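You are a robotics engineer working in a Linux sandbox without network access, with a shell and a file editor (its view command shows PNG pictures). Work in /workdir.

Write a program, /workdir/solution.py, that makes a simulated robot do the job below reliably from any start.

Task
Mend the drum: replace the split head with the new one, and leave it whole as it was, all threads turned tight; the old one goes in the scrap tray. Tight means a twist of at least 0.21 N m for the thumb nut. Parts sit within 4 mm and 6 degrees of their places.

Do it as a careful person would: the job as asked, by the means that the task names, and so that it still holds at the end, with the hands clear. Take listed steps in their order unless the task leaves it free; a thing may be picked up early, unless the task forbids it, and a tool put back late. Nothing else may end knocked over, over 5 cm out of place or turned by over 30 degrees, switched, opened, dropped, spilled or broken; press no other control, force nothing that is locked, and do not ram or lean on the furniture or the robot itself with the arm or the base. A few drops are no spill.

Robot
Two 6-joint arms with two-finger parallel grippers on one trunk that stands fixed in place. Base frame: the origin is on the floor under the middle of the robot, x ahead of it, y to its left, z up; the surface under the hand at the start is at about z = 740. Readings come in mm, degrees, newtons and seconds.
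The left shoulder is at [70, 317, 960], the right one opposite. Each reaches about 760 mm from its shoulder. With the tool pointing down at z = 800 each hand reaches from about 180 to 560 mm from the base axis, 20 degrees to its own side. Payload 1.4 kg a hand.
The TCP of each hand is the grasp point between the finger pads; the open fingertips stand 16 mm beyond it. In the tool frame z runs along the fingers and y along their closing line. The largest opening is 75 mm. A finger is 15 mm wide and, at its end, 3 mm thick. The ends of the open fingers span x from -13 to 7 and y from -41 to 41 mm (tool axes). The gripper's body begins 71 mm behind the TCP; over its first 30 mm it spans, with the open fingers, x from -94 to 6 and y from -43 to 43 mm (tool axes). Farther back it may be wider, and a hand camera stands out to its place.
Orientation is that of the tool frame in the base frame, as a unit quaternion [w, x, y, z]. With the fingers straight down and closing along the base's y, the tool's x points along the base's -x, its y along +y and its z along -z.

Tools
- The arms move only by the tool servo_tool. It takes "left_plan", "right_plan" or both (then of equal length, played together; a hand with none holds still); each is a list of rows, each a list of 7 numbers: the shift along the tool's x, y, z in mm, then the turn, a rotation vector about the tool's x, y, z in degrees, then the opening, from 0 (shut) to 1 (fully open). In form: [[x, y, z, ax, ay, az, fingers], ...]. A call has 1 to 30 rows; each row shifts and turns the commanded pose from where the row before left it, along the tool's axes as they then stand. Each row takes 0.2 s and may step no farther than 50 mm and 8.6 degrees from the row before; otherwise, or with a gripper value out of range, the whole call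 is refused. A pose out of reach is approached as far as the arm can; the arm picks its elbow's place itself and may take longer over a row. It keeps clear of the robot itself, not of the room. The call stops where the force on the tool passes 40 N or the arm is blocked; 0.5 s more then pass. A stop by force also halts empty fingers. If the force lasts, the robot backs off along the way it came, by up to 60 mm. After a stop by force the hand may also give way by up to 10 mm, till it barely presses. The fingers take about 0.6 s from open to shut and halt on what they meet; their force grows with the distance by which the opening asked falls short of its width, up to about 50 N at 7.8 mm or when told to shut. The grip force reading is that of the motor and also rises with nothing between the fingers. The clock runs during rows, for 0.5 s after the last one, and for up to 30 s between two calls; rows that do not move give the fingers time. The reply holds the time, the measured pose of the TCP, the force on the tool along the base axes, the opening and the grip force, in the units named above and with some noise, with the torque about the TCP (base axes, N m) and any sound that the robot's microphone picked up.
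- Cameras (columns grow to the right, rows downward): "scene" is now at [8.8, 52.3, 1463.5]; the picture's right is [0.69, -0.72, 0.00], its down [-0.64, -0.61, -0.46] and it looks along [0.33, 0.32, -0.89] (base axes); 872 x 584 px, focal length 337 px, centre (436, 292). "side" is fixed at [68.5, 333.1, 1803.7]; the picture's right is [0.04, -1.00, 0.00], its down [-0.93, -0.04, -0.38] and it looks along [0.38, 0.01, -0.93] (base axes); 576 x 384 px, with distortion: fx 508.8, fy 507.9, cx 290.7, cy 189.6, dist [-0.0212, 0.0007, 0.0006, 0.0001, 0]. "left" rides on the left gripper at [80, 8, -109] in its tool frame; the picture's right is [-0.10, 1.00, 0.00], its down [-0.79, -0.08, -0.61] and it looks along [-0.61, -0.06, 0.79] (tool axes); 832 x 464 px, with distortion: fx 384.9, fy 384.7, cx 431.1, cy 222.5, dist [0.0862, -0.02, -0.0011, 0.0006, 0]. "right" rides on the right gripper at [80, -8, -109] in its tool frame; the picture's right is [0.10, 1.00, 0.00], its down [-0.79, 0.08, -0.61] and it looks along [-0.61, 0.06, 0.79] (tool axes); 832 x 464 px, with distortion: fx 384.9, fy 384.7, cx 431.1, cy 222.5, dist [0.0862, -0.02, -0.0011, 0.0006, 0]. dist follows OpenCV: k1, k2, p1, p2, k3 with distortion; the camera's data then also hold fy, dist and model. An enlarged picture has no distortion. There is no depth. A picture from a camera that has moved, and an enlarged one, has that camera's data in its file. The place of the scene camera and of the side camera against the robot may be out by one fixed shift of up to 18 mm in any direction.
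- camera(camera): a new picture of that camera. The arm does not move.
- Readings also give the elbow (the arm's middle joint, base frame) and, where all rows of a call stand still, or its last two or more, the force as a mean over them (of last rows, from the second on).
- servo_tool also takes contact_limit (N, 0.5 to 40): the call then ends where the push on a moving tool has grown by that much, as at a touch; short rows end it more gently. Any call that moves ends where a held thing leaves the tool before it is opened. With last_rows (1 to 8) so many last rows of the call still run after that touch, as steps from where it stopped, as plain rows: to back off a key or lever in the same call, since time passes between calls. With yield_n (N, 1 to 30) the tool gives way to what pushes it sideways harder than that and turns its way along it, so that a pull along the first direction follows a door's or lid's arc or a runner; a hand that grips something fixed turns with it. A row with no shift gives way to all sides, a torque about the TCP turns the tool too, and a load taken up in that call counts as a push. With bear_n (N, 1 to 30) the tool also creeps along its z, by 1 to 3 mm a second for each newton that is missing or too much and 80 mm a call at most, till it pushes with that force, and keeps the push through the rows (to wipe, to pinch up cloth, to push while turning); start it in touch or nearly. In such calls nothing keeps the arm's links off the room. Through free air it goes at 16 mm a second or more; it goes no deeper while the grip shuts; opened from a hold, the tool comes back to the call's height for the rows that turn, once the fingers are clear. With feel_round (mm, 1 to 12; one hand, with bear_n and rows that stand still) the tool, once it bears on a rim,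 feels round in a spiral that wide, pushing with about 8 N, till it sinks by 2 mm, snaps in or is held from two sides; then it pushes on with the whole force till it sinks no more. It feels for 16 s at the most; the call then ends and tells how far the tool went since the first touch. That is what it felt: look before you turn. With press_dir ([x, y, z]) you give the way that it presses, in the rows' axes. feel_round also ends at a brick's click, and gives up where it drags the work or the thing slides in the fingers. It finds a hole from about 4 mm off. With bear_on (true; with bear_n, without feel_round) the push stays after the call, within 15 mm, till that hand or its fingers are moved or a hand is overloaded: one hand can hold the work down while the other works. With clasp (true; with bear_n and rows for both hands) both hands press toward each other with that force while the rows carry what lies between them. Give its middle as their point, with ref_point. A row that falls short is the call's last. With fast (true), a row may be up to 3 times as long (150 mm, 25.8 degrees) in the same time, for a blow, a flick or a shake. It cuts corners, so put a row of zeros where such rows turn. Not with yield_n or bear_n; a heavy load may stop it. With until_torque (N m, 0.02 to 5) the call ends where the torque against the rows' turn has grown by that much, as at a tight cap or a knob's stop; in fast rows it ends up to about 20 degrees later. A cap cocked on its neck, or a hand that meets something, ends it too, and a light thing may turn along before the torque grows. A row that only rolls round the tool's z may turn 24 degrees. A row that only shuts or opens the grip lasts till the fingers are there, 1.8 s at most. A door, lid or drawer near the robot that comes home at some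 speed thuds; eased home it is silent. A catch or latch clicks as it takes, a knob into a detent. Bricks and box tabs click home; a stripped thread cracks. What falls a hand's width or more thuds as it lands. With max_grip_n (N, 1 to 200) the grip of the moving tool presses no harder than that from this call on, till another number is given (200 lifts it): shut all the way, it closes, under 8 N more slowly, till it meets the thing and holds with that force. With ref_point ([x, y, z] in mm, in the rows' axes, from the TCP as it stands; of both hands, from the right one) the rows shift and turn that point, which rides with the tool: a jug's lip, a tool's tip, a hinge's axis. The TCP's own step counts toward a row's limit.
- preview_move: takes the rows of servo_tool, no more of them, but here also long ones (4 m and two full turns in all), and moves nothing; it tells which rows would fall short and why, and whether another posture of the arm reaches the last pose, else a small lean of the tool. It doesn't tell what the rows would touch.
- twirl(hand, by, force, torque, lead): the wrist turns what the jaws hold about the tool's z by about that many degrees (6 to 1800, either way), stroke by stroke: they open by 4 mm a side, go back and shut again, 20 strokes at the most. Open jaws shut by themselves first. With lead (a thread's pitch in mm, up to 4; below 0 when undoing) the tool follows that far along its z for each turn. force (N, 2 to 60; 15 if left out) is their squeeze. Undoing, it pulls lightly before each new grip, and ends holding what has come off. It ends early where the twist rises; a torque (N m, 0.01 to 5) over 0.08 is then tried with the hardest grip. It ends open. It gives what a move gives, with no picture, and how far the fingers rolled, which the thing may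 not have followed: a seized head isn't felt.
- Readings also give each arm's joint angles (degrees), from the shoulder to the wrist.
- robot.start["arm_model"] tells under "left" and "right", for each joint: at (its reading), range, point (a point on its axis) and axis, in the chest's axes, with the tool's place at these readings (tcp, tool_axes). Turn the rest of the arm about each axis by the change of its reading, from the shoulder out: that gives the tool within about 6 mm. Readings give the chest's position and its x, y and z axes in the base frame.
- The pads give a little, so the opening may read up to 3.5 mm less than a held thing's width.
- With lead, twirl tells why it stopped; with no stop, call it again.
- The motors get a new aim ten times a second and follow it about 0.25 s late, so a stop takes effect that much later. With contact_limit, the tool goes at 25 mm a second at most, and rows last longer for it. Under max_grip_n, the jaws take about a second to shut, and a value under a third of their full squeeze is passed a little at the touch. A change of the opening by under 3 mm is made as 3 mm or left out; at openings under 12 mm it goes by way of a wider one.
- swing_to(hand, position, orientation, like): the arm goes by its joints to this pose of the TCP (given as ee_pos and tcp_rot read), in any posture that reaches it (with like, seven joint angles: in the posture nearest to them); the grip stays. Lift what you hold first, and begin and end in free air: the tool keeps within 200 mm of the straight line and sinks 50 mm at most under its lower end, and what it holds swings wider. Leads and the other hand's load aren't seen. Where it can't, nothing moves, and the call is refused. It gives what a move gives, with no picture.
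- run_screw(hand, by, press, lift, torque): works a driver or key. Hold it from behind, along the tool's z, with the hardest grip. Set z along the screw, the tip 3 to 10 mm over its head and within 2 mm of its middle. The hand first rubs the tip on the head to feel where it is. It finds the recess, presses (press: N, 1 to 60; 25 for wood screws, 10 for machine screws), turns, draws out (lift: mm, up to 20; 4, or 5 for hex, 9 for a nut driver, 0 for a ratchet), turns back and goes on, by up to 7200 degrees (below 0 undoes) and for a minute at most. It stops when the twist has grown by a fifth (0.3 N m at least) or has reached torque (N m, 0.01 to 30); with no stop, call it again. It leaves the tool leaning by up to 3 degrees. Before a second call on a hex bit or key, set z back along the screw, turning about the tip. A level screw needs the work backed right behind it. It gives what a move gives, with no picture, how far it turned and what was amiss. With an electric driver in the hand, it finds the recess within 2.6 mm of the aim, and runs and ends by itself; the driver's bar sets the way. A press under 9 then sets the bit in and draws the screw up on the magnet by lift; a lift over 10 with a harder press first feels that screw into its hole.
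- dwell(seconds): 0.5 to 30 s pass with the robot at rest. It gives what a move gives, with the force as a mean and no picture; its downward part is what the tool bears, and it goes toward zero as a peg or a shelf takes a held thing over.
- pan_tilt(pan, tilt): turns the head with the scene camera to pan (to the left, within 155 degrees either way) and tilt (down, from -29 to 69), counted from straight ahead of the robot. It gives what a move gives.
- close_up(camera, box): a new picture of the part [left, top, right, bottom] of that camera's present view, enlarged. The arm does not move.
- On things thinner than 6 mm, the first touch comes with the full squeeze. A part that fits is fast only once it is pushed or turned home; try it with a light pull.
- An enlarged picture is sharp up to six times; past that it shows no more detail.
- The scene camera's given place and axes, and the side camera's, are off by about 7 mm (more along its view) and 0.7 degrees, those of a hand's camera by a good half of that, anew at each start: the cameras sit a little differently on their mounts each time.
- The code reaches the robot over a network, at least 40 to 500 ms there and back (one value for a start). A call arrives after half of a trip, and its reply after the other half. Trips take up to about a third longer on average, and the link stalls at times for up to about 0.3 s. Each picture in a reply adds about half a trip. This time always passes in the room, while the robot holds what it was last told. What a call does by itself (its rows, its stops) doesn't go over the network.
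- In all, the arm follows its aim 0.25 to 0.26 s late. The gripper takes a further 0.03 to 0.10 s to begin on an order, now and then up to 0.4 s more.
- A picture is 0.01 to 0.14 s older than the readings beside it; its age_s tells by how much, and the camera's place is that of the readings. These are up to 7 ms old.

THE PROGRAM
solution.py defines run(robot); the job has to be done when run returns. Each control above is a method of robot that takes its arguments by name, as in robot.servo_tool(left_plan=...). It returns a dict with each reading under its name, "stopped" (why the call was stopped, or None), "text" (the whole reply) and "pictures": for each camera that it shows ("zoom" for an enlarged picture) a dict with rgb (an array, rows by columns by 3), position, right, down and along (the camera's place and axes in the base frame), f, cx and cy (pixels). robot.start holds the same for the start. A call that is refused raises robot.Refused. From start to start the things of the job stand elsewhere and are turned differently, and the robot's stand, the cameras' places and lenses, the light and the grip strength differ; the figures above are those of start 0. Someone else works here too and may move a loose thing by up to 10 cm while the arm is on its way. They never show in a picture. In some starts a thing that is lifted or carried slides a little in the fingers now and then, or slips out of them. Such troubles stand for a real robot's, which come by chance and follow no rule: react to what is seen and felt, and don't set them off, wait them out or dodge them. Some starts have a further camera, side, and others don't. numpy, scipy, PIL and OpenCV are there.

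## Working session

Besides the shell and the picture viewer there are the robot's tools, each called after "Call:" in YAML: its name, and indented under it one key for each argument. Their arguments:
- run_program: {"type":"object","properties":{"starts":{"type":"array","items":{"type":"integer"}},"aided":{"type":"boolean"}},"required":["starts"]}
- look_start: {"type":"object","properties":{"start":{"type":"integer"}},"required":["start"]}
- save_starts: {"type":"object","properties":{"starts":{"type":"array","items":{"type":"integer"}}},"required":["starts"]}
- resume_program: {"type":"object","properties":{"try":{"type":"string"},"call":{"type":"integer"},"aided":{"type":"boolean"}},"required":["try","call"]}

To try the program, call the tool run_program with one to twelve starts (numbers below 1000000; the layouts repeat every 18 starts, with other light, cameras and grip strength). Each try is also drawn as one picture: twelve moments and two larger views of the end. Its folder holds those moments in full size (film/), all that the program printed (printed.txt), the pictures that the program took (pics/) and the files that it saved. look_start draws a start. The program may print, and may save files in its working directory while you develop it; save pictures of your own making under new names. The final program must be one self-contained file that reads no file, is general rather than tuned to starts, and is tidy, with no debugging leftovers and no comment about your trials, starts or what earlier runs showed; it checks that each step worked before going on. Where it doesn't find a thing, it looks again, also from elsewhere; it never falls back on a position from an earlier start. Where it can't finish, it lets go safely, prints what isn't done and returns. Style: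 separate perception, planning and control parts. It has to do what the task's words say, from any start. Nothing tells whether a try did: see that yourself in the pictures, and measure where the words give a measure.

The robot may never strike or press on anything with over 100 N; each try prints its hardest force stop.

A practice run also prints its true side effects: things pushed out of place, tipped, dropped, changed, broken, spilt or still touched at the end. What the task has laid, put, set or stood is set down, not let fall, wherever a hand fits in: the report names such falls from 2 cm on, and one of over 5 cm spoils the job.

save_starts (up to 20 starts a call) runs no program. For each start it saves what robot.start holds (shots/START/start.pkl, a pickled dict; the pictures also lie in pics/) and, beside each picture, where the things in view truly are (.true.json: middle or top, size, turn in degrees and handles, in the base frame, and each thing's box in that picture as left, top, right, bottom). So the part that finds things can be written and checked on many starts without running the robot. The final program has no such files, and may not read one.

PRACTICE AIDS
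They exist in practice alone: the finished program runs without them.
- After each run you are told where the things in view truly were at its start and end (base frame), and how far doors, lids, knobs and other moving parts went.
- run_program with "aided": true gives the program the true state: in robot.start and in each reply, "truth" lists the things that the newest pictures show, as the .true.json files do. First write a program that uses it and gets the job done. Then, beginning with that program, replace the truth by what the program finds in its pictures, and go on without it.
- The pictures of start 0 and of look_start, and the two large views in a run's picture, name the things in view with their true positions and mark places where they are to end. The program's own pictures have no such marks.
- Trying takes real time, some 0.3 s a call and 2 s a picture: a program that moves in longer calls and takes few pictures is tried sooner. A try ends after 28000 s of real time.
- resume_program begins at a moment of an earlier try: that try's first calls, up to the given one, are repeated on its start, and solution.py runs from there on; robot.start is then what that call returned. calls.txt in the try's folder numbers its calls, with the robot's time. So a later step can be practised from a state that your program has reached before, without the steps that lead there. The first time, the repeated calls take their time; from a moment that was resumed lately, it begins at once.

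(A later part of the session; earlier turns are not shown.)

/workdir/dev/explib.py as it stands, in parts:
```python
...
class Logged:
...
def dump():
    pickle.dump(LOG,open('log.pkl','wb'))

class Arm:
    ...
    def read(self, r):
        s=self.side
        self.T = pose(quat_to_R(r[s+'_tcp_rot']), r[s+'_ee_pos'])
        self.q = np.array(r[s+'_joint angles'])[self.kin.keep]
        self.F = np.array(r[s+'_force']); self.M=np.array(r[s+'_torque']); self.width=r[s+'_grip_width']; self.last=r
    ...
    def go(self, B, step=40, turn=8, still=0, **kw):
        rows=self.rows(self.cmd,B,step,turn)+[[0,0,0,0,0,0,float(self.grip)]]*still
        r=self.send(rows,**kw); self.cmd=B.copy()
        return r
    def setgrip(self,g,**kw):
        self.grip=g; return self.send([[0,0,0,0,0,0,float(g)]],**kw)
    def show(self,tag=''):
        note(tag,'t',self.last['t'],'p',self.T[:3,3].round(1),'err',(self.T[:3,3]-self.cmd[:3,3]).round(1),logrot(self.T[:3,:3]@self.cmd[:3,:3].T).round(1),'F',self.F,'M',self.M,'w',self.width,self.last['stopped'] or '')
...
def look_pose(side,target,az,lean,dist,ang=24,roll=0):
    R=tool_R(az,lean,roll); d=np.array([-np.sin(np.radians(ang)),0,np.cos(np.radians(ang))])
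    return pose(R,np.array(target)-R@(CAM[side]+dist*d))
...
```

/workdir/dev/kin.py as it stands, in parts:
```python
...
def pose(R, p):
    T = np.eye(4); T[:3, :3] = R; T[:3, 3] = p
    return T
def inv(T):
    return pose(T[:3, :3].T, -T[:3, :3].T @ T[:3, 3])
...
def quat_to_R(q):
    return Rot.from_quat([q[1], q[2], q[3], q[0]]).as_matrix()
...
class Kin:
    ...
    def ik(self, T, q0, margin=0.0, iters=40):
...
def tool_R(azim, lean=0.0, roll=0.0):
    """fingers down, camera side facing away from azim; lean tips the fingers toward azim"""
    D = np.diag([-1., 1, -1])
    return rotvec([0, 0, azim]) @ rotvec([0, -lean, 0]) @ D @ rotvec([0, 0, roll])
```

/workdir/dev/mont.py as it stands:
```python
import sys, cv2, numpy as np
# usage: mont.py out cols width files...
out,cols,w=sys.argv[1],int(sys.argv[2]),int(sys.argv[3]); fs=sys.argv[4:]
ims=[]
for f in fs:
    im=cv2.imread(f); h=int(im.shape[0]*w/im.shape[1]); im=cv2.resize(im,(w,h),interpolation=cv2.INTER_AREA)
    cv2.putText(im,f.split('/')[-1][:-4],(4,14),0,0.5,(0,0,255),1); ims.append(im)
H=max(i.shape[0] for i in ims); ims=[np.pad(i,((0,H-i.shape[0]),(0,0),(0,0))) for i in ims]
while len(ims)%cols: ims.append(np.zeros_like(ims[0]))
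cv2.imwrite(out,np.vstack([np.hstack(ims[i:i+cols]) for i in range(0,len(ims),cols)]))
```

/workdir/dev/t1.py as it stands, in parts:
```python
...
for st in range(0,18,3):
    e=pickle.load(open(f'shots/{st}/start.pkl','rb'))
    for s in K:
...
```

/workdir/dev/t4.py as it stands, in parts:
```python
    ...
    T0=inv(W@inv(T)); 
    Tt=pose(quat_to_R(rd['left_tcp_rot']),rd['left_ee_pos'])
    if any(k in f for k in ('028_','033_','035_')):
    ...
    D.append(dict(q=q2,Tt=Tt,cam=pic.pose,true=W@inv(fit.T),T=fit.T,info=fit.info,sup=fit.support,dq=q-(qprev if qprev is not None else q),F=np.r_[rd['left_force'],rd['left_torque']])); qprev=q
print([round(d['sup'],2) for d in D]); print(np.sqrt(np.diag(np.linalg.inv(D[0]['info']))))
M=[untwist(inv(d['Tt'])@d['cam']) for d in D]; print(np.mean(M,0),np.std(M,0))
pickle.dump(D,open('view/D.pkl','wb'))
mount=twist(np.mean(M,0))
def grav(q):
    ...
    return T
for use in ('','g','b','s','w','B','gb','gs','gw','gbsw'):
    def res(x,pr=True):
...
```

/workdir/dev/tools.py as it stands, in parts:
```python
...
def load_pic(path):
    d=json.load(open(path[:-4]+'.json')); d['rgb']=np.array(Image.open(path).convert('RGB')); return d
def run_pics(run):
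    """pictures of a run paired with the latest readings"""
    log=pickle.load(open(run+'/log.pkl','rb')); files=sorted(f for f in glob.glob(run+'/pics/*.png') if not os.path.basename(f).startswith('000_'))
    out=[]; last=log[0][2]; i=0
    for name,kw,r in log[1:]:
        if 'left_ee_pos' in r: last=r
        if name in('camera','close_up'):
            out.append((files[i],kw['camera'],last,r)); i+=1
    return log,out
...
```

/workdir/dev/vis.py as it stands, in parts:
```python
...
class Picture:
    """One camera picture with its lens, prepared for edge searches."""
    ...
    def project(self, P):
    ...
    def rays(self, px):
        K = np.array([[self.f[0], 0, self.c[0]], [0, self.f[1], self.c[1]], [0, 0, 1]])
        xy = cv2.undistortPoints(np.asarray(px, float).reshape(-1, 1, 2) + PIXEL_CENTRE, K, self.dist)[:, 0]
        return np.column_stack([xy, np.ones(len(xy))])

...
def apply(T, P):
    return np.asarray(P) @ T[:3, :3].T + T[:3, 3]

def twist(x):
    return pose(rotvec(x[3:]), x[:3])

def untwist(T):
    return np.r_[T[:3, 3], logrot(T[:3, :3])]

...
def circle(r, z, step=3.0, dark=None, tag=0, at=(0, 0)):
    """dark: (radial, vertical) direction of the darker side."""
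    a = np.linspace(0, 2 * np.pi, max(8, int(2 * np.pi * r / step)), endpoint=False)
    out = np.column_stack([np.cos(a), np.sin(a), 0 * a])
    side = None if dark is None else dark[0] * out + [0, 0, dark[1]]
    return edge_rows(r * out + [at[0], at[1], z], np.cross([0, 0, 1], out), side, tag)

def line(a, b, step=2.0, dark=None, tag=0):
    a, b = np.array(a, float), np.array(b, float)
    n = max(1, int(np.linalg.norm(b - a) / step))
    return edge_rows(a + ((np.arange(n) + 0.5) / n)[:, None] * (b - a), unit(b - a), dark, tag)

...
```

```bash
cd /workdir; python3 - <<'EOF'
s=open('dev/t4.py').read()
s=s.replace("mount=twist(np.mean(M,0))","mount=twist(np.mean(M,0)); D=[d for d in D if d['sup']>0.4]\nfor d in D: d['q']=kin.ik(d['cam']@inv(mount),d['q'])[0]")
s=s.replace("print([round(d['sup'],2) for d in D]); ","")
s=s.replace("'gb','gs','gw','gbsw'","'gw','wb','ws','wB','gbsw'")
s+="\nfor d,rr in zip(D,r): print(d['q'].round(),rr)\n"
open('dev/t4.py','w').write(s)
EOF
python3 dev/t4.py
```

```text
[0.1  0.06 0.09 0.05 0.05 0.06]
[  80.86    8.27 -110.13  -28.49  -31.37   91.93] [0.27 0.2  0.18 0.07 0.06 0.05]
g [ 0.    6.    5.27  0.28 -0.04  0.  ] [0.   1.43 0.14 0.17 0.09 0.  ]
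      rms [1.91 1.52 2.75 0.38 0.22 0.29] | off [-0.73 -2.98  5.04 -6.65 -2.74  0.42] mount [-3.12 -2.82 -8.8   0.42 -0.18  1.77]
g     rms [1.7  1.12 0.99 0.56 0.27 0.29] | off [-0.87 -5.83  6.1  -6.06 -2.47  0.87] mount [-1.94 -4.28 -4.62  0.47  0.15  2.4 ]
        [array([ 0.  ,  0.34, -0.23,  0.74,  1.91, 15.89])]
b     rms [1.97 1.42 2.38 0.42 0.26 0.27] | off [-0.85 -2.97  5.2  -6.86 -2.83  0.42] mount [-2.95 -3.   -9.7   0.41 -0.21  1.89]
        [array([-0.09,  0.06, -0.12,  0.01, -0.08, -0.02])]
s     rms [1.43 1.12 1.13 0.47 0.32 0.36] | off [-2.01 -3.85  5.82 -6.93 -2.67  0.74] mount [-1.85 -4.8  -8.16  0.37  0.14  2.96]
        [array([ 0.84,  1.41, -0.87, -0.34,  0.07,  0.24])]
w     rms [0.35 0.6  0.63 0.32 0.2  0.26] | off [-0.45  0.65  0.53 -5.17 -2.94  1.59] mount [-2.14 -5.94  1.56  0.02  0.15  2.96]
        [array([ 1.24,  5.97, -1.68,  0.22, -1.21,  0.23])]
B     rms [1.85 1.36 2.81 0.4  0.23 0.29] | off [-0.72 -1.5   2.42 -6.4  -2.68  0.39] mount [-2.87 -2.82 -7.95  0.44 -0.15  1.74]
        [array([ 0.  , -1.52,  2.45, -0.04,  0.09,  0.94])]
gw    rms [0.34 0.58 0.6  0.32 0.19 0.26] | off [-1.27  0.83  0.42 -5.17 -2.94  1.58] mount [-1.88 -5.85  4.24 -0.01  0.11  2.93]
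        [array([0.  , 0.02, 0.  , 0.46, 0.92, 2.37]), array([ 1.77,  6.7 ,  0.06,  0.22, -1.52, -0.6 ])]
wb    rms [0.38 0.4  0.6  0.32 0.18 0.25] | off [-0.85  0.85  0.01 -4.74 -2.9   1.42] mount [-1.95 -5.68  0.92  0.11  0.17  2.95]
        [array([-0.11, -0.01, -0.02, -0.05, -0.05, -0.06]), array([ 1.21,  4.85, -3.89,  0.2 , -1.29,  0.  ])]
ws    rms [0.34 0.57 0.58 0.33 0.17 0.23] | off [ 0.53  1.02 -0.4  -4.69 -2.89  1.64] mount [-1.96 -5.95  2.1   0.04  0.03  2.92]
        [array([-0.59, -0.44, -0.32, -0.56, -0.29, -0.06]), array([ 0.65,  4.27, -3.02,  0.13, -1.17,  0.59])]
wB    rms [0.33 0.6  0.62 0.32 0.2  0.26] | off [-0.85  0.41  0.29 -5.3  -2.98  1.58] mount [-2.02 -5.91  2.22  0.01  0.14  2.97]
        [array([ 1.59,  6.87, -1.07,  0.25, -1.35, -0.14]), array([-0.  ,  0.41,  0.29,  0.06,  0.03,  0.3 ])]
gbsw  rms [0.33 0.41 0.56 0.33 0.17 0.24] | off [-0.44  0.93 -0.93 -4.66 -2.91  1.41] mount [-1.58 -5.65  1.83  0.09  0.13  2.93]
        [array([-0.  ,  0.05,  0.1 , -0.06,  1.32, -0.59]), array([-0.08, -0.  , -0.02, -0.05, -0.03, -0.06]), array([-0.41, -0.68, -0.26, -0.33,  0.36, -0.03]), array([ 0.98,  4.06, -3.43,  0.16, -1.35, -0.  ])]
[ -1. -16. 136.  42. 100.  13.] [ 0.34  0.5  -0.14 -0.04  0.03  0.1 ]
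[ -4.   4. 116.  48.  98.  32.] [-0.11 -0.08 -0.23  0.06 -0.02  0.02]
[ 1.  3. 99. 73. 95. 47.] [ 0.13  0.41  0.08  0.1  -0.02  0.13]
[ 32.  19.  92.  79. 123.  93.] [ 0.06 -0.48  0.01  0.01 -0.09 -0.03]
[-3. 15. 89. 76. 92. 97.] [ 0.61 -0.05 -0.15  0.16 -0.07  0.11]
[ -3.  12. 101.  65.  95.  80.] [-0.04 -0.24 -0.18  0.08 -0.11  0.06]
[-9. 20. 88. 72. 91. 53.] [-0.21 -0.27 -0.42  0.27 -0.07  0.09]
[-7. 13. 87. 79. 94. 85.] [-0.32 -0.08  0.03  0.07 -0.12  0.15]
[ 12.  22.  92.  74. 115.  98.] [ 0.26  0.12 -0.68  0.11 -0.04  0.07]
[ -5.   4. 111.  60.  94.  36.] [ 0.05 -0.35  0.03  0.02 -0.05 -0.01]
[  2.  13. 100.  69. 110.  94.] [ 0.26  0.09 -0.57  0.09 -0.02  0.16]
[  3.  -5. 128.  39. 116.  66.] [ 0.21 -0.06 -0.3  -0.04  0.   -0.07]
[-6. 12. 94. 72. 93. 43.] [-0.06 -0.25  0.05  0.13 -0.05  0.02]
[-6. 15. 86. 79. 93. 82.] [ 0.45  0.95 -0.06  0.11 -0.2   0.23]
[  9.  13.  94.  73. 106.  98.] [-0.32 -0.39  0.    0.15  0.01  0.04]
[ 18.  -6. 116.  61. 107.  50.] [ 0.01  0.23  0.41  0.01  0.05 -0.  ]
[  4.   8. 111.  54.  98.  47.] [-0.03 -0.4  -0.32  0.06 -0.03 -0.06]
[  4.  -6. 128.  36.  99.  14.] [-0.07 -0.46  0.02  0.01  0.03 -0.04]
[  2.  -2. 102.  74.  92.  19.] [-0.03 -0.11  0.25  0.07 -0.07 -0.05]
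[ 15.  -5. 113.  61. 110.  67.] [ 0.14  0.11  0.06 -0.04  0.05  0.04]
[-9. 12. 90. 74. 96. 58.] [ 0.33  0.05 -0.31  0.21 -0.09  0.11]
[ -6.  16. 100.  63.  94.  67.] [-1.34  1.38  2.69 -1.68  0.85 -1.18]
[ 16.   3. 111.  62. 116.  87.] [-0.02  0.04 -0.45  0.04 -0.    0.05]
[  2.   7. 102.  67.  96.  53.] [-0.12 -0.15  0.01  0.1  -0.   -0.07]
[  6.  -5. 118.  55.  97.  28.] [-0.05 -0.24  0.23  0.02  0.03  0.06]
[-10.   4. 114.  53.  88. -22.] [ 0.12 -0.29  0.14  0.08  0.    0.03]
[ -4. -16. 122.  56.  99.  30.] [-0.03 -0.04  0.07 -0.06 -0.04  0.13]
[ 24. -13. 128.  52. 116.  61.] [-0.04  0.44 -0.26 -0.06  0.07 -0.01]
[  2.   1. 117.  52. 109.  58.] [-0.12 -0.27 -0.03 -0.03 -0.06 -0.1 ]
```

```bash
cd /workdir; cat > dev/t5.py <<'EOF'
for f in ('kin','vis','tools'): exec(open(f'dev/{f}.py').read())
import sys
for run in sys.argv[1:]:
    log=pickle.load(open(run+'/log.pkl','rb')); st=log[0][2]
    s='left'; kin=Kin(st,s); cmd=pose(quat_to_R(st[s+'_tcp_rot']),st[s+'_ee_pos']); q=kin.at.copy()
    for name,kw,r in log[1:]:
        if name=='servo_tool' and s+'_plan' in kw:
            qs=[kin.ik(cmd,q)[0]]
            for row in kw[s+'_plan']:
                cmd=cmd@twist(np.array(row[:6])); 
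                if np.any(row[:6]): qs.append(kin.ik(cmd,qs[-1])[0])
            qn=kin.ik(pose(quat_to_R(r[s+'_tcp_rot']),r[s+'_ee_pos']),qs[-1])[0]
            last=qs[-1]-qs[-2] if len(qs)>1 else 0*q
            print('lag',qs[-1]-qn,'laststep',last.round(1),'moved',(qn-q).round(2)); q=qn
EOF
python3 dev/t5.py runs/003_start0 | sed -n 4,50p;  python3 dev/t5.py runs/004_start0 | head -16
```

```text
lag [ 0.    0.41  0.11 -0.35  0.48  0.23] laststep [  3.4   8.  -11.4   3.4  -0.    3.4] moved [ 52.38  37.32 -39.32   1.82  -1.15  51.81]
lag [-0.1   0.36  0.08 -0.25  0.37  0.25] laststep [-0.  0.  0.  0.  0. -0.] moved [ 0.1   0.05  0.04 -0.1   0.11 -0.02]
lag [-0.39 -1.25  1.58 -0.84  0.4  -0.28] laststep [-0.2 -2.9 10.3 -7.4  0.  -0.2] moved [ -0.18  -5.63  21.53 -15.21  -0.03   0.04]
lag [-0.41 -1.08  1.06 -0.83  0.36 -0.3 ] laststep [-0.  0.  0.  0.  0. -0.] moved [ 0.02 -0.16  0.51 -0.    0.04  0.02]
lag [-0.32 -0.77  0.58 -0.27 -0.06  0.12] laststep [-1.4 -0.3  0.4 -0.2  0.   6.1] moved [-8.89 -0.44  0.68 -0.63  0.42 35.79]
lag [-0.31 -0.78  0.6  -0.28 -0.06  0.18] laststep [-0.  0.  0.  0.  0.  0.] moved [-0.01  0.01 -0.01  0.   -0.   -0.05]
lag [ 0.35 -0.65  0.48 -0.34  0.05 -0.24] laststep [ 1.4 -0.8  1.2 -0.4 -0.  -6.1] moved [ 16.81  -3.54   5.35  -1.76  -0.11 -72.12]
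lag [ 0.29 -0.75  0.58 -0.45  0.01 -0.19] laststep [ 0.  0.  0.  0.  0. -0.] moved [ 0.06  0.1  -0.1   0.11  0.04 -0.05]
lag [-0.08 -0.89  1.01 -0.61 -0.23  0.46] laststep [-1.3 -3.1  4.3 -4.7  0.2  5.3] moved [-10.42 -22.47  30.18 -32.56  -3.61  34.41]
lag [ 0.03 -0.69  0.72 -0.65 -0.21  0.56] laststep [-0.  0.  0.  0.  0. -0.] moved [-0.11 -0.19  0.3   0.04 -0.03 -0.11]
lag [-0.06 -1.12  1.41 -0.15 -0.59 -0.36] laststep [ -2.5 -11.6  12.2  -5.3  -2.2  -1.5] moved [ -4.08 -22.06  25.16 -13.42  -3.35  -1.74]
lag [-0.07 -1.06  1.33 -0.13 -0.6  -0.37] laststep [-0. -0.  0.  0.  0. -0.] moved [ 0.01 -0.03  0.07 -0.04  0.01  0.01]
lag [-0.23  0.68 -0.76  0.49  0.44  0.37] laststep [ -0.7   8.2 -10.4   3.3   1.1   1.4] moved [ -4.    33.82 -33.52   3.91   2.82   3.74]
lag [-0.22  0.65 -0.72  0.47  0.44  0.37] laststep [-0.  0.  0.  0.  0. -0.] moved [-0.01  0.03 -0.03  0.01 -0.   -0.01]
lag [-0.   -0.45  0.31  0.07  0.34  0.4 ] laststep [-1.9  0.2  0.6  5.2  0.7  1. ] moved [-7.51 -0.91 -0.81 32.    3.84  6.69]
lag [-0.01 -0.38  0.22  0.09  0.34  0.39] laststep [-0.  0.  0.  0.  0. -0.] moved [ 0.01 -0.07  0.1  -0.02 -0.    0.01]
lag [ 0.42 -0.68  0.81 -0.22  0.46  0.3 ] laststep [ 7.5  0.1 -0.1  0.   0.   1.2] moved [28.13 -4.9   6.04 -1.13 -0.13  3.64]
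lag [ 0.18 -0.69  0.85 -0.26  0.23  0.18] laststep [0. 0. 0. 0. 0. 0.] moved [ 0.23  0.01 -0.04  0.04  0.23  0.12]
lag [ 0.17 -0.49  0.6  -0.21  0.24  0.17] laststep [-0.   0.2 -0.3  0.   0.  -0. ] moved [ 0.  0. -0.  0.  0.  0.]
lag [ 0.16 -0.31  0.38 -0.17  0.24  0.16] laststep [-0.   0.2 -0.3  0.   0.  -0. ] moved [-0.    0.02 -0.03  0.01  0.   -0.  ]
lag [ 0.15 -0.08  0.11 -0.12  0.24  0.15] laststep [-0.   0.2 -0.3  0.   0.  -0. ] moved [ 0.   -0.02  0.02 -0.    0.    0.  ]
lag [ 0.17  0.11 -0.11 -0.1   0.24  0.05] laststep [-0.   0.2 -0.3  0.   0.  -0. ] moved [-0.04  0.01 -0.04  0.03  0.    0.08]
lag [ 0.18 -0.09  0.14 -0.15  0.24  0.07] laststep [ 0.  -0.2  0.3 -0.   0.   0. ] moved [-0. -0.  0. -0. -0. -0.]
lag [ 0.19 -0.28  0.35 -0.17  0.24  0.08] laststep [ 0.  -0.2  0.3 -0.   0.   0. ] moved [ 0.   -0.01  0.04 -0.03 -0.    0.  ]
lag [ 0.17 -0.48  0.56 -0.19  0.24  0.05] laststep [ 0.  -0.2  0.3 -0.   0.   0. ] moved [ 0.04 -0.01  0.04 -0.03 -0.    0.04]
lag [ 0.08 -0.72  0.68 -0.28  0.25  0.08] laststep [ 0.  -0.2  0.2 -0.   0.   0. ] moved [ 0.1   0.05  0.14  0.05 -0.02 -0.02]
lag [ 0.11 -0.83  0.8  -0.3   0.25  0.11] laststep [ 0.  -0.2  0.2 -0.   0.   0. ] moved [-0.01 -0.1   0.13 -0.03 -0.   -0.01]
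lag [ 0.14 -0.82  0.73 -0.36  0.26  0.03] laststep [ 0.  -0.2  0.2 -0.   0.   0. ] moved [-0.02 -0.21  0.31  0.02 -0.01  0.09]
lag [ 0.15 -0.61  0.49 -0.32  0.26  0.03] laststep [-0.   0.2 -0.2  0.   0.  -0. ] moved [-0.02 -0.   -0.    0.    0.   -0.02]
lag [ 0.14 -0.4   0.26 -0.3   0.26  0.02] laststep [-0.   0.2 -0.2  0.   0.  -0. ] moved [ 0.   -0.01 -0.02  0.03  0.    0.  ]
lag [ 0.   -0.41  0.27 -0.3   0.26 -0.11] laststep [-0.2 -0.   0.  -0.   0.  -0.2] moved [-0.06 -0.    0.   -0.    0.   -0.06]
lag [-0.04 -0.44  0.28 -0.28  0.26 -0.26] laststep [-0.2 -0.   0.  -0.  -0.  -0.2] moved [-0.15  0.02  0.   -0.02  0.   -0.03]
lag [-0.17 -0.45  0.29 -0.29  0.25 -0.4 ] laststep [-0.2 -0.   0.  -0.  -0.  -0.2] moved [-0.06 -0.    0.   -0.    0.   -0.06]
lag [-0.19 -0.51  0.37 -0.31  0.14 -0.42] laststep [-0.2 -0.   0.  -0.  -0.  -0.2] moved [-0.17  0.05 -0.06  0.02  0.12 -0.17]
lag [-0.02 -0.5   0.36 -0.3   0.14 -0.25] laststep [ 0.2  0.  -0.   0.  -0.   0.2] moved [ 0.02  0.   -0.   -0.   -0.    0.02]
lag [ 0.1  -0.43  0.27 -0.28  0.26  0.1 ] laststep [ 0.2  0.  -0.   0.  -0.   0.2] moved [ 0.07 -0.06  0.07 -0.02 -0.12 -0.16]
lag [ 0.19 -0.42  0.28 -0.3   0.26  0.19] laststep [ 0.2  0.  -0.   0.   0.   0.2] moved [ 0.09 -0.   -0.02  0.02 -0.    0.09]
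lag [ 0.36 -0.43  0.27 -0.28  0.26  0.36] laststep [ 0.2  0.  -0.   0.   0.   0.2] moved [ 0.02  0.03 -0.01 -0.02 -0.    0.02]
lag [ 0.27 -0.36  0.23 -0.31  0.26  0.27] laststep [ 0.2  0.  -0.   0.   0.   0.2] moved [ 0.28 -0.06  0.02  0.04 -0.    0.28]
lag [ 0.18 -0.39  0.25 -0.29  0.26  0.18] laststep [ 0.2  0.  -0.   0.   0.   0.2] moved [ 0.28  0.05 -0.04 -0.01 -0.    0.28]
lag [ 0.01 -0.41  0.27 -0.3   0.26  0.01] laststep [-0.2 -0.   0.  -0.   0.  -0.2] moved [-0.02 -0.    0.    0.    0.   -0.02]
lag [ 0.   -0.38  0.26 -0.32  0.26 -0.23] laststep [-0.2 -0.   0.  -0.   0.  -0.2] moved [-0.18 -0.04  0.03  0.02  0.    0.05]
lag [ 0.02 -0.46  0.11 -0.09  0.26 -0.21] laststep [-0.  -0.1 -0.1  0.2 -0.  -0. ] moved [-0.02 -0.    0.   -0.    0.   -0.02]
lag [ 0.02 -0.51 -0.08  0.15  0.26 -0.21] laststep [-0.  -0.1 -0.1  0.2 -0.  -0. ] moved [ 0.   -0.04  0.05 -0.01  0.    0.  ]
lag [ 0.01 -0.43 -0.37  0.36  0.26 -0.22] laststep [-0.  -0.1 -0.1  0.2 -0.  -0. ] moved [ 0.01 -0.16  0.15  0.01 -0.    0.01]
lag [-0.05 -0.55 -0.46  0.45  0.15 -0.28] laststep [-0.  -0.1 -0.1  0.2 -0.  -0. ] moved [ 0.06  0.04 -0.05  0.13  0.11  0.06]
lag [-0.05 -0.47 -0.32  0.23  0.15 -0.28] laststep [-0.   0.1  0.1 -0.2 -0.  -0. ] moved [-0.  0. -0. -0. -0. -0.]
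lag [-0.12  0.61 -0.83  0.44 -0.14  0.55] laststep [-0.4  1.2 -1.5  0.2 -0.1  7. ] moved [ -2.31  13.23 -14.54   1.18  -0.52  56.67]
lag [ 0.53  0.34 -0.32 -0.22  0.43  0.18] laststep [ 6.8  1.1 -1.2  0.1  0.  -0.7] moved [ 50.84 -11.07  12.74  -1.27  -0.57  -8.15]
lag [ 0.39 -0.53  0.67 -0.45  0.29  0.48] laststep [ 3.5 -4.1  9.3 -9.3  3.9  6.4] moved [  9.99 -19.7   39.46 -38.64  10.5   22.83]
lag [-0.08  0.37 -0.52  0.35 -0.24  0.49] laststep [-1.1  6.6 -7.3  3.1 -1.2  6.4] moved [ -3.23  20.46 -19.57   6.23  -2.29  19.2 ]
lag [ 0.31 -0.33 -0.5   0.17 -0.43  0.3 ] laststep [ 1.7  0.1 -6.3  7.9 -1.4  5. ] moved [  4.89  -0.8  -17.47  24.83  -3.27  15.33]
lag [ 0.37  1.25 -1.56  1.03  0.36  1.01] laststep [ 6.5  7.8 -5.9  5.6  5.8 12.1] moved [31.2  15.78 -7.11  5.95 28.07 46.13]
lag [-0.01  0.18 -0.65 -0.1  -0.69  0.36] laststep [-4.9  0.6 -1.1  0.2 -4.8  0.9] moved [-35.68  -3.72  -2.71  -2.79 -30.48   3.32]
lag [ 0.69 -0.77  0.88 -0.4   0.64 -0.01] laststep [ 3.  -1.9  1.9 -0.9  1.7 -4.7] moved [ 18.96 -13.18  11.89  -5.74  13.85 -39.99]
lag [-0.01  0.49 -0.15 -0.47 -0.49  0.34] laststep [-2.8  2.1 -0.4 -0.8 -2.1  4.2] moved [-18.53  10.17  -0.43  -4.98 -10.78  23.37]
lag [-0.2   0.71 -0.77  0.5  -0.58 -0.67] laststep [-1.7  2.8 -5.   3.1 -1.3 -9. ] moved [ -5.73   7.27 -12.88   6.86  -4.3  -26.82]
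lag [ 0.18 -0.51 -0.72  0.87  0.34  0.31] laststep [ 0.6 -1.6 -0.6  2.3  1.   8.4] moved [ 1.21 -6.19 -0.76  7.3   3.17 31.55]
lag [ 0.09  0.79  0.19 -0.24  0.43  0.28] laststep [ 4.5  3.7  0.2 -0.5  5.   3.5] moved [18.98  8.08  5.35 -5.38 21.4  12.98]
lag [-0.25 -0.78  0.6   0.12 -0.55 -0.29] laststep [-2.7 -1.1  1.   0.3 -3.7 -8.7] moved [-16.78 -17.19  18.68 -13.84 -21.34 -61.96]
lag [ 0.46  0.74 -0.92  0.59  0.57  0.28] laststep [ 1.1  2.4 -2.7  2.7  1.8  8.7] moved [  7.47   9.14 -10.63   8.81  15.74  57.69]
lag [ 0.14 -0.7   0.78 -0.53  0.31 -0.63] laststep [-0.2 -5.   7.2 -8.2  0.4 -7.9] moved [  1.17 -18.25  27.3  -30.26   6.18 -27.67]
lag [-0.09  0.27 -0.42  0.17 -0.42 -0.22] laststep [-1.3  4.7 -7.9  7.5 -3.8 -4.3] moved [ -9.41  16.97 -33.94  33.42 -23.05 -23.02]
```

```bash
cd /workdir; cat > dev/e3.py <<'EOF'
def run(robot):
    robot=Logged(robot)
    try: main(robot)
    finally: dump()
def main(robot):
    L=Arm(robot,'left'); R=Arm(robot,'right')
    P=np.array([400,200,900.])
    R.go(look_pose('right',P+[0,0,60],90,50,380,ang=22),still=1); R.show()
    for az in (0,90):
        L.go(pose(tool_R(az,0),P),still=2); L.show()
        robot.camera(camera='right')
        robot.close_up(camera='right',box=[330,30,530,142])
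    L.go(pose(tool_R(0,0),(250,560,880)),still=2)
    for g in (1,0.66,0.38,0.0):
        L.setgrip(g); L.go(L.cmd); robot.close_up(camera='left',box=[270,130,620,325])
    L.go(pose(tool_R(0,-20),(300,560,860)),still=2)
    for g in (1,0.38,0.0):
        L.setgrip(g); L.go(L.cmd); robot.camera(camera='left')
EOF
cat dev/kin.py dev/explib.py dev/e3.py > solution.py
```

```text
(no output)
```

Call:
run_program:
  starts: [0]
  aided: true

```text
start 0: the program ran to its end; ended at 30 s after 30 calls; force stops 0; side effects: none; picture: runs/005_start0/film.png
truly, at the start (base frame, mm): new head middle [545.0, 660.0, 779.0], turned -63.0 degrees; drum hoop middle [390.0, 350.0, 821.0], turned -90.0 degrees; thumb nut middle [460.0, 280.0, 831.0], turned -90.0 degrees; thumb nut middle [460.0, 420.0, 831.0], turned -90.0 degrees; thumb nut middle [320.0, 420.0, 831.0], turned -90.0 degrees; thumb nut middle [320.0, 280.0, 831.0], turned -90.0 degrees; split head middle [390.0, 350.0, 809.0], turned -90.0 degrees; scrap tray top [451.0, 56.0, 744.0], turned -92.0 degrees; scrap tray middle [451.0, 56.0, 755.0], turned -92.0 degrees; small drum shell middle [390.0, 350.0, 783.0], turned -90.0 degrees
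truly, at the end (base frame, mm): new head middle [545.0, 660.0, 779.0], turned -63.0 degrees; drum hoop middle [390.0, 350.0, 821.0], turned -90.0 degrees; thumb nut middle [460.0, 280.0, 831.0], turned -90.0 degrees; thumb nut middle [460.0, 420.0, 831.0], turned -90.0 degrees; thumb nut middle [320.0, 420.0, 831.0], turned -90.0 degrees; thumb nut middle [320.0, 280.0, 831.0], turned -90.0 degrees; split head middle [390.0, 350.0, 809.0], turned -90.0 degrees; scrap tray top [451.0, 56.0, 744.0], turned -92.0 degrees; small drum shell middle [390.0, 350.0, 783.0], turned -90.0 degrees; head rest middle [545.0, 660.0, 762.0], turned -63.0 degrees; scrap tray middle [451.0, 56.0, 755.0], turned -92.0 degrees
```

```bash
cd /workdir; cat runs/005_start0/notes.txt; python3 dev/mont.py view/a.png 2 832 $(ls runs/005_start0/pics/*.png | grep -v 000_ | sed -n '1,5p;7p')
```

```text
 t 3.4 p [ 389.8  -26.8 1069.5] err [-2.2 -0.3  0.9] [-0.3 -0.3 -0.6] F [-4.5 -0.7 -3.3] M [-0.06 -0.06 -0.08] w 74.9 
 t 6.6 p [392.7 201.2 901.4] err [-7.3  1.2  1.4] [-0.5  0.8 -0.2] F [-4.5  2.1 -0.3] M [-0.05  0.06 -0.02] w 74.9 
 t 10.3 p [400.8 200.2 897.8] err [ 0.8  0.2 -2.2] [ 0.2  0.5 -0.5] F [ 3.5 -1.9  0.7] M [ 0.01  0.03 -0.02] w 74.9 
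```

View /workdir/view/a.png

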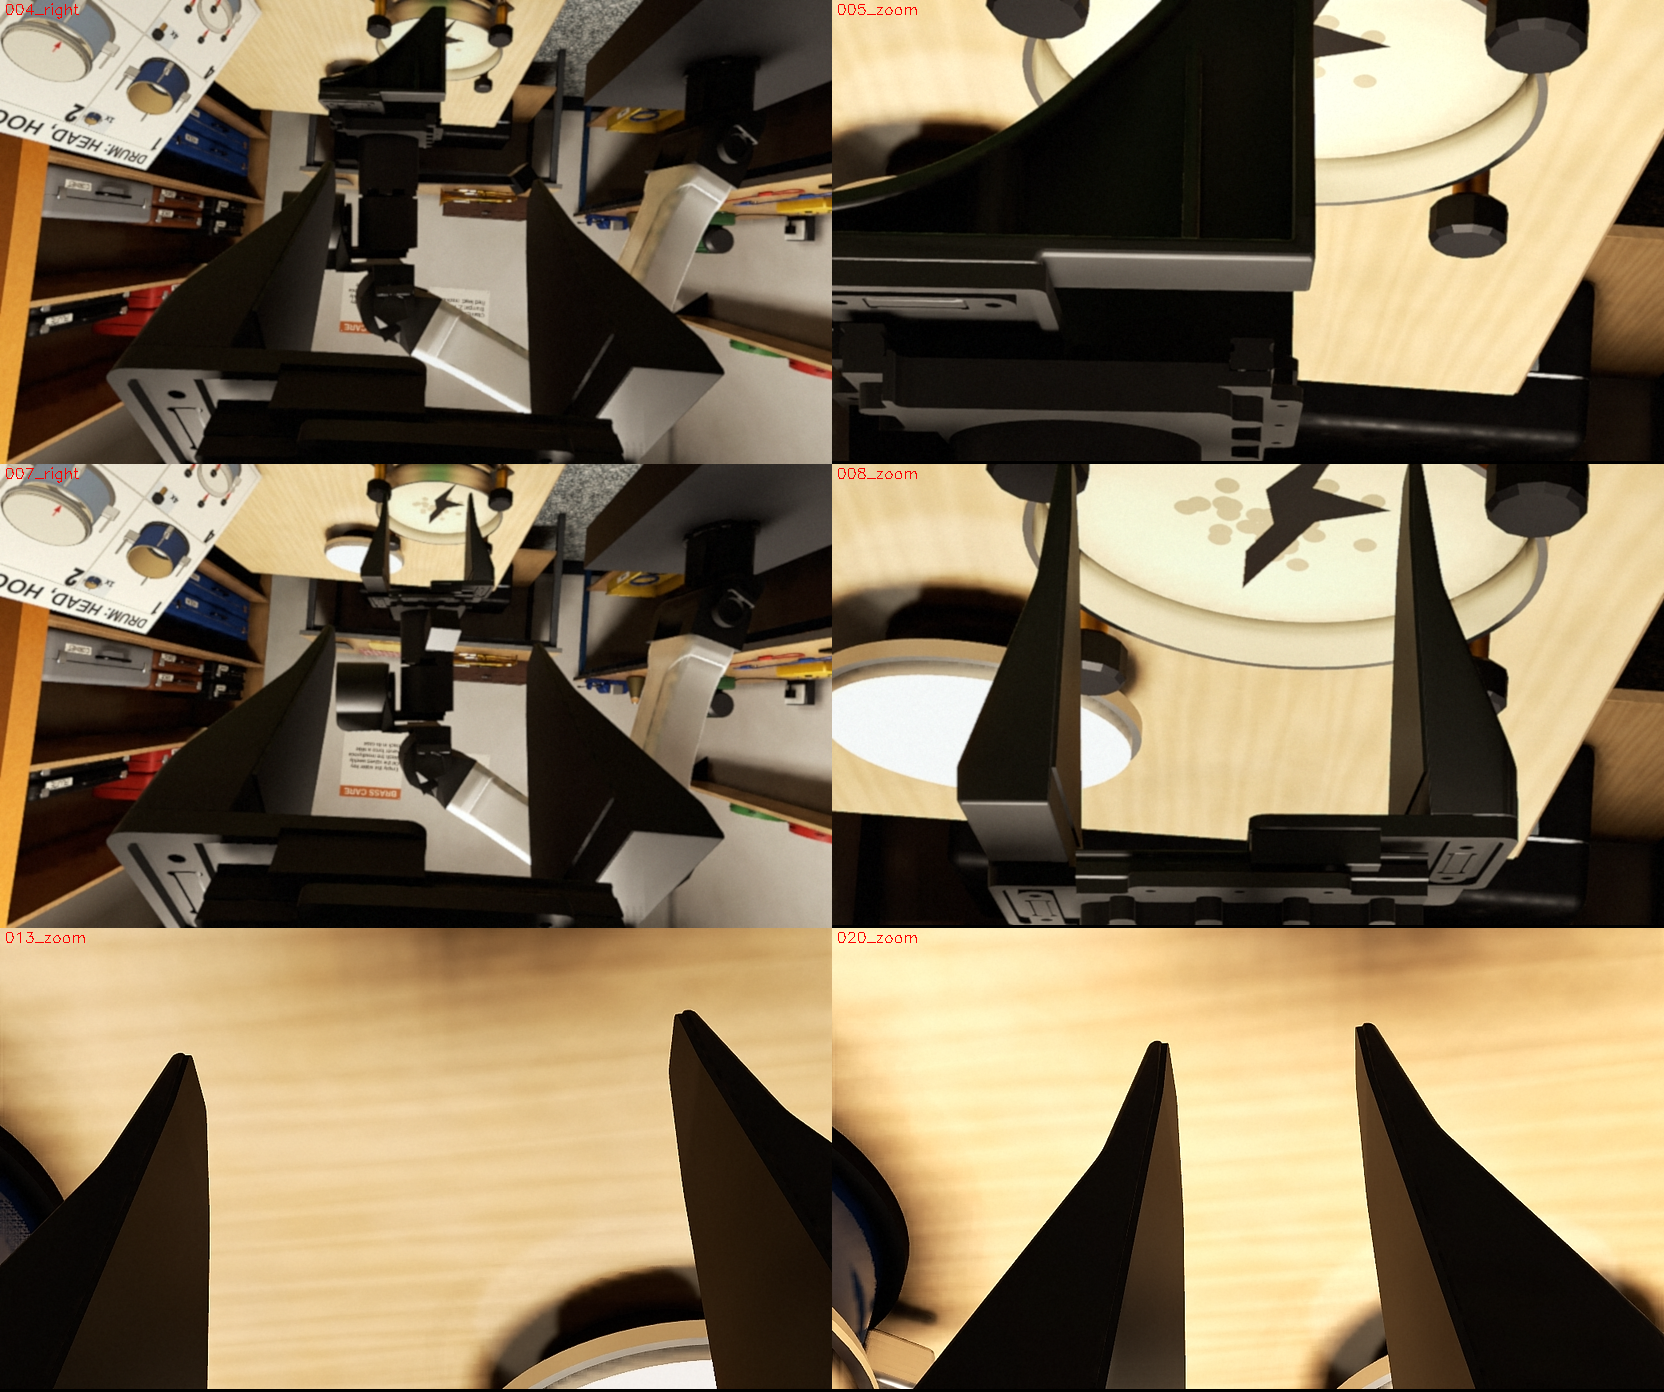

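```bash
cd /workdir; cat > dev/t6.py <<'EOF'
for f in ('kin','vis','tools'): exec(open(f'dev/{f}.py').read())
from scipy.optimize import least_squares
for st in range(0,18,3):
    e=pickle.load(open(f'shots/{st}/start.pkl','rb'))
    print(st,[untwist(inv(pose(quat_to_R(e[s+'_tcp_rot']),e[s+'_ee_pos']))@Picture(e['pictures'][s]).pose) for s in ('left','right')],e['left_grip_width'],e['pictures']['left']['dist'],e['pictures']['right']['f'],e['pictures']['right']['cx'])
log,pics=run_pics('runs/005_start0')
data=[]
for f,cam,rd,r in pics[4:]:
    pic=Picture(load_pic(f)); w=rd['left_grip_width']; print(f,w,pic.f,pic.c)
    if w<5: continue
    M=inv(pose(quat_to_R(rd['left_tcp_rot']),rd['left_ee_pos']))@pic.pose
    g=pic.rgb.astype(float).mean(-1); m=(g<100).astype(np.uint8)
    for sgn in (-1,1):
        # scan rows for the two borders of each finger
        tip=pic.project(apply(inv(M),np.array([[6,sgn*(w/2+1),16.],[6,sgn*(w/2+1),-60]])))
        pts={'in':[],'out':[]}
        for v in range(int(tip[0,1])-30,pic.h-2 if 'zoom' in f else 345):
            u=int(np.interp(v,tip[:,1],tip[:,0]))
            idx=np.flatnonzero(m[v,max(0,u-25):u+25])+max(0,u-25)
            if not len(idx): continue
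            u=idx[np.argmin(abs(idx-u))]; a=b=u
            while a>0 and m[v,a-1]: a-=1
            while b<pic.w-1 and m[v,b+1]: b+=1
            for e,dn,key in ((a,-1,'out' if sgn<0 else 'in'),(b,1,'in' if sgn<0 else 'out')):
                if e<5 or e>pic.w-6 or g[v,e+4*dn]<150 or abs(e-u)>250: continue
                line_=pic.tone[v,e-4:e+5].mean(-1); d=np.diff(line_)*dn; k=np.argmax(d[1:-1])+1
                pts[key].append((e-4+k+.5+.5*(d[k-1]-d[k+1])/(d[k-1]-2*d[k]+d[k+1]),v))
        data.append((pic,w,sgn,{k:pic.rays(np.array(v)) for k,v in pts.items()}))
ZO=np.array([-70,-55,-40,-25,-10,-5,0,8,14,16.]); SI=np.array([0,2,5,10,15,20,25,30,40,50,60,80,110.])
def planes(x):
    C=M@twist(x); O=[];I=[]
    for pic,w,sgn,r in data:
        d=r['out']@C[:3,:3].T; P=C[:3,3]+d*((6-C[0,3])/d[:,0])[:,None]; O.append(np.column_stack([P[:,2],sgn*P[:,1]-w/2]))
        d=r['in']@C[:3,:3].T; P=C[:3,3]+d*((sgn*w/2-C[1,3])/d[:,1])[:,None]; I.append(P[:,[0,2]])
    return O,I
def res(x):
    O,I=planes(x[:6]); A=np.vstack(O); t=x[6:]
    tops=[o[:,0].max()-16 for o in O]
    return np.r_[(np.interp(A[:,0],ZO,t)-A[:,1]),np.array(tops)*5,x[3:6]*2,(x[6+7]-3.2)*0.0]
s=least_squares(res,np.r_[np.zeros(6),np.interp(ZO,[-70,16],[20,3])],loss='soft_l1',f_scale=0.2)
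print(s.x[:6],untwist(M@twist(s.x[:6])),untwist(M)); print(np.c_[ZO,s.x[6:]].T, np.median(abs(s.fun)))
O,I=planes(s.x[:6]); img=np.full((700,1200,3),255,np.uint8)
for k,(o,i) in enumerate(zip(O,I)):
    c=[(0,0,255),(0,160,0),(255,0,0),(0,0,0),(255,0,255)][k//2%5]
    for z,t in o: cv2.circle(img,(int(900+t*8),int(40+(16-z)*8)),1,c,-1)
    for x_,z in i: cv2.circle(img,(int(800+x_*8),int(40+(16-z)*8)),1,c,-1)
for z in range(10,-70,-10): cv2.line(img,(0,40+(16-z)*8),(1200,40+(16-z)*8),(200,200,200)); cv2.putText(img,str(z),(0,40+(16-z)*8),0,.5,(0,0,0))
for x_ in range(-90,10,10): cv2.line(img,(800+x_*8,0),(800+x_*8,700),(200,200,200)); cv2.putText(img,str(x_),(800+x_*8,15),0,.5,(0,0,0))
cv2.imwrite('view/a.png',img)
EOF
python3 dev/t6.py
```

```text
0 [array([  80.86,    8.25, -110.35,  -28.49,  -31.27,   91.94]), array([  80.37,   -7.34, -109.2 ,  -30.45,  -27.72,   81.25])] 74.9 [ 0.09 -0.02 -0.    0.    0.  ] 384.9 431.1
3 [array([  80.67,    8.13, -110.21,  -28.55,  -31.46,   91.64]), array([  80.45,   -7.82, -109.09,  -30.58,  -27.82,   81.01])] 75.0 [ 0.09 -0.02 -0.    0.    0.  ] 384.9 431.1
6 [array([  80.86,    8.24, -110.  ,  -28.51,  -31.24,   91.84]), array([  80.08,   -7.67, -109.19,  -30.6 ,  -27.6 ,   81.17])] 75.0 [ 0.09 -0.02 -0.    0.    0.  ] 384.9 431.1
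9 [array([  80.71,    8.08, -110.06,  -28.48,  -31.29,   91.79]), array([  80.31,   -8.02, -109.22,  -30.56,  -27.61,   81.14])] 75.0 [ 0.09 -0.02 -0.    0.    0.  ] 384.9 431.1
12 [array([  80.77,    8.18, -109.97,  -28.46,  -31.37,   91.79]), array([  79.92,   -7.37, -108.76,  -30.48,  -27.81,   81.17])] 75.1 [ 0.09 -0.02 -0.    0.    0.  ] 384.9 431.1
15 [array([  81.13,    8.09, -110.27,  -28.41,  -31.38,   91.66]), array([  80.52,   -8.03, -109.01,  -30.56,  -27.66,   81.09])] 75.0 [ 0.09 -0.02 -0.    0.    0.  ] 384.9 431.1
runs/005_start0/pics/013_zoom.png 74.9 [914.1 914.1] [384.7 218.3]
runs/005_start0/pics/016_zoom.png 49.9 [914.1 914.1] [384.7 218.3]
runs/005_start0/pics/020_zoom.png 28.9 [914.1 914.1] [384.7 218.3]Traceback (most recent call last):
  File "/workdir/dev/t6.py", line 28, in <module>
    data.append((pic,w,sgn,{k:pic.rays(np.array(v)) for k,v in pts.items()}))
                              ~~~~~~~~^^^^^^^^^^^^^
  File "<string>", line 28, in rays
cv2.error: OpenCV(4.12.0) /io/opencv/modules/calib3d/src/undistort.dispatch.cpp:347: error: (-215:Assertion failed) CV_IS_MAT(_src) && CV_IS_MAT(_dst) && (_src->rows == 1 || _src->cols == 1) && (_dst->rows == 1 || _dst->cols == 1) && _src->cols + _src->rows - 1 == _dst->rows + _dst->cols - 1 && (CV_MAT_TYPE(_src->type) == CV_32FC2 || CV_MAT_TYPE(_src->type) == CV_64FC2) && (CV_MAT_TYPE(_dst->type) == CV_32FC2 || CV_MAT_TYPE(_dst->type) == CV_64FC2) in function 'cvUndistortPointsInternal'
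```

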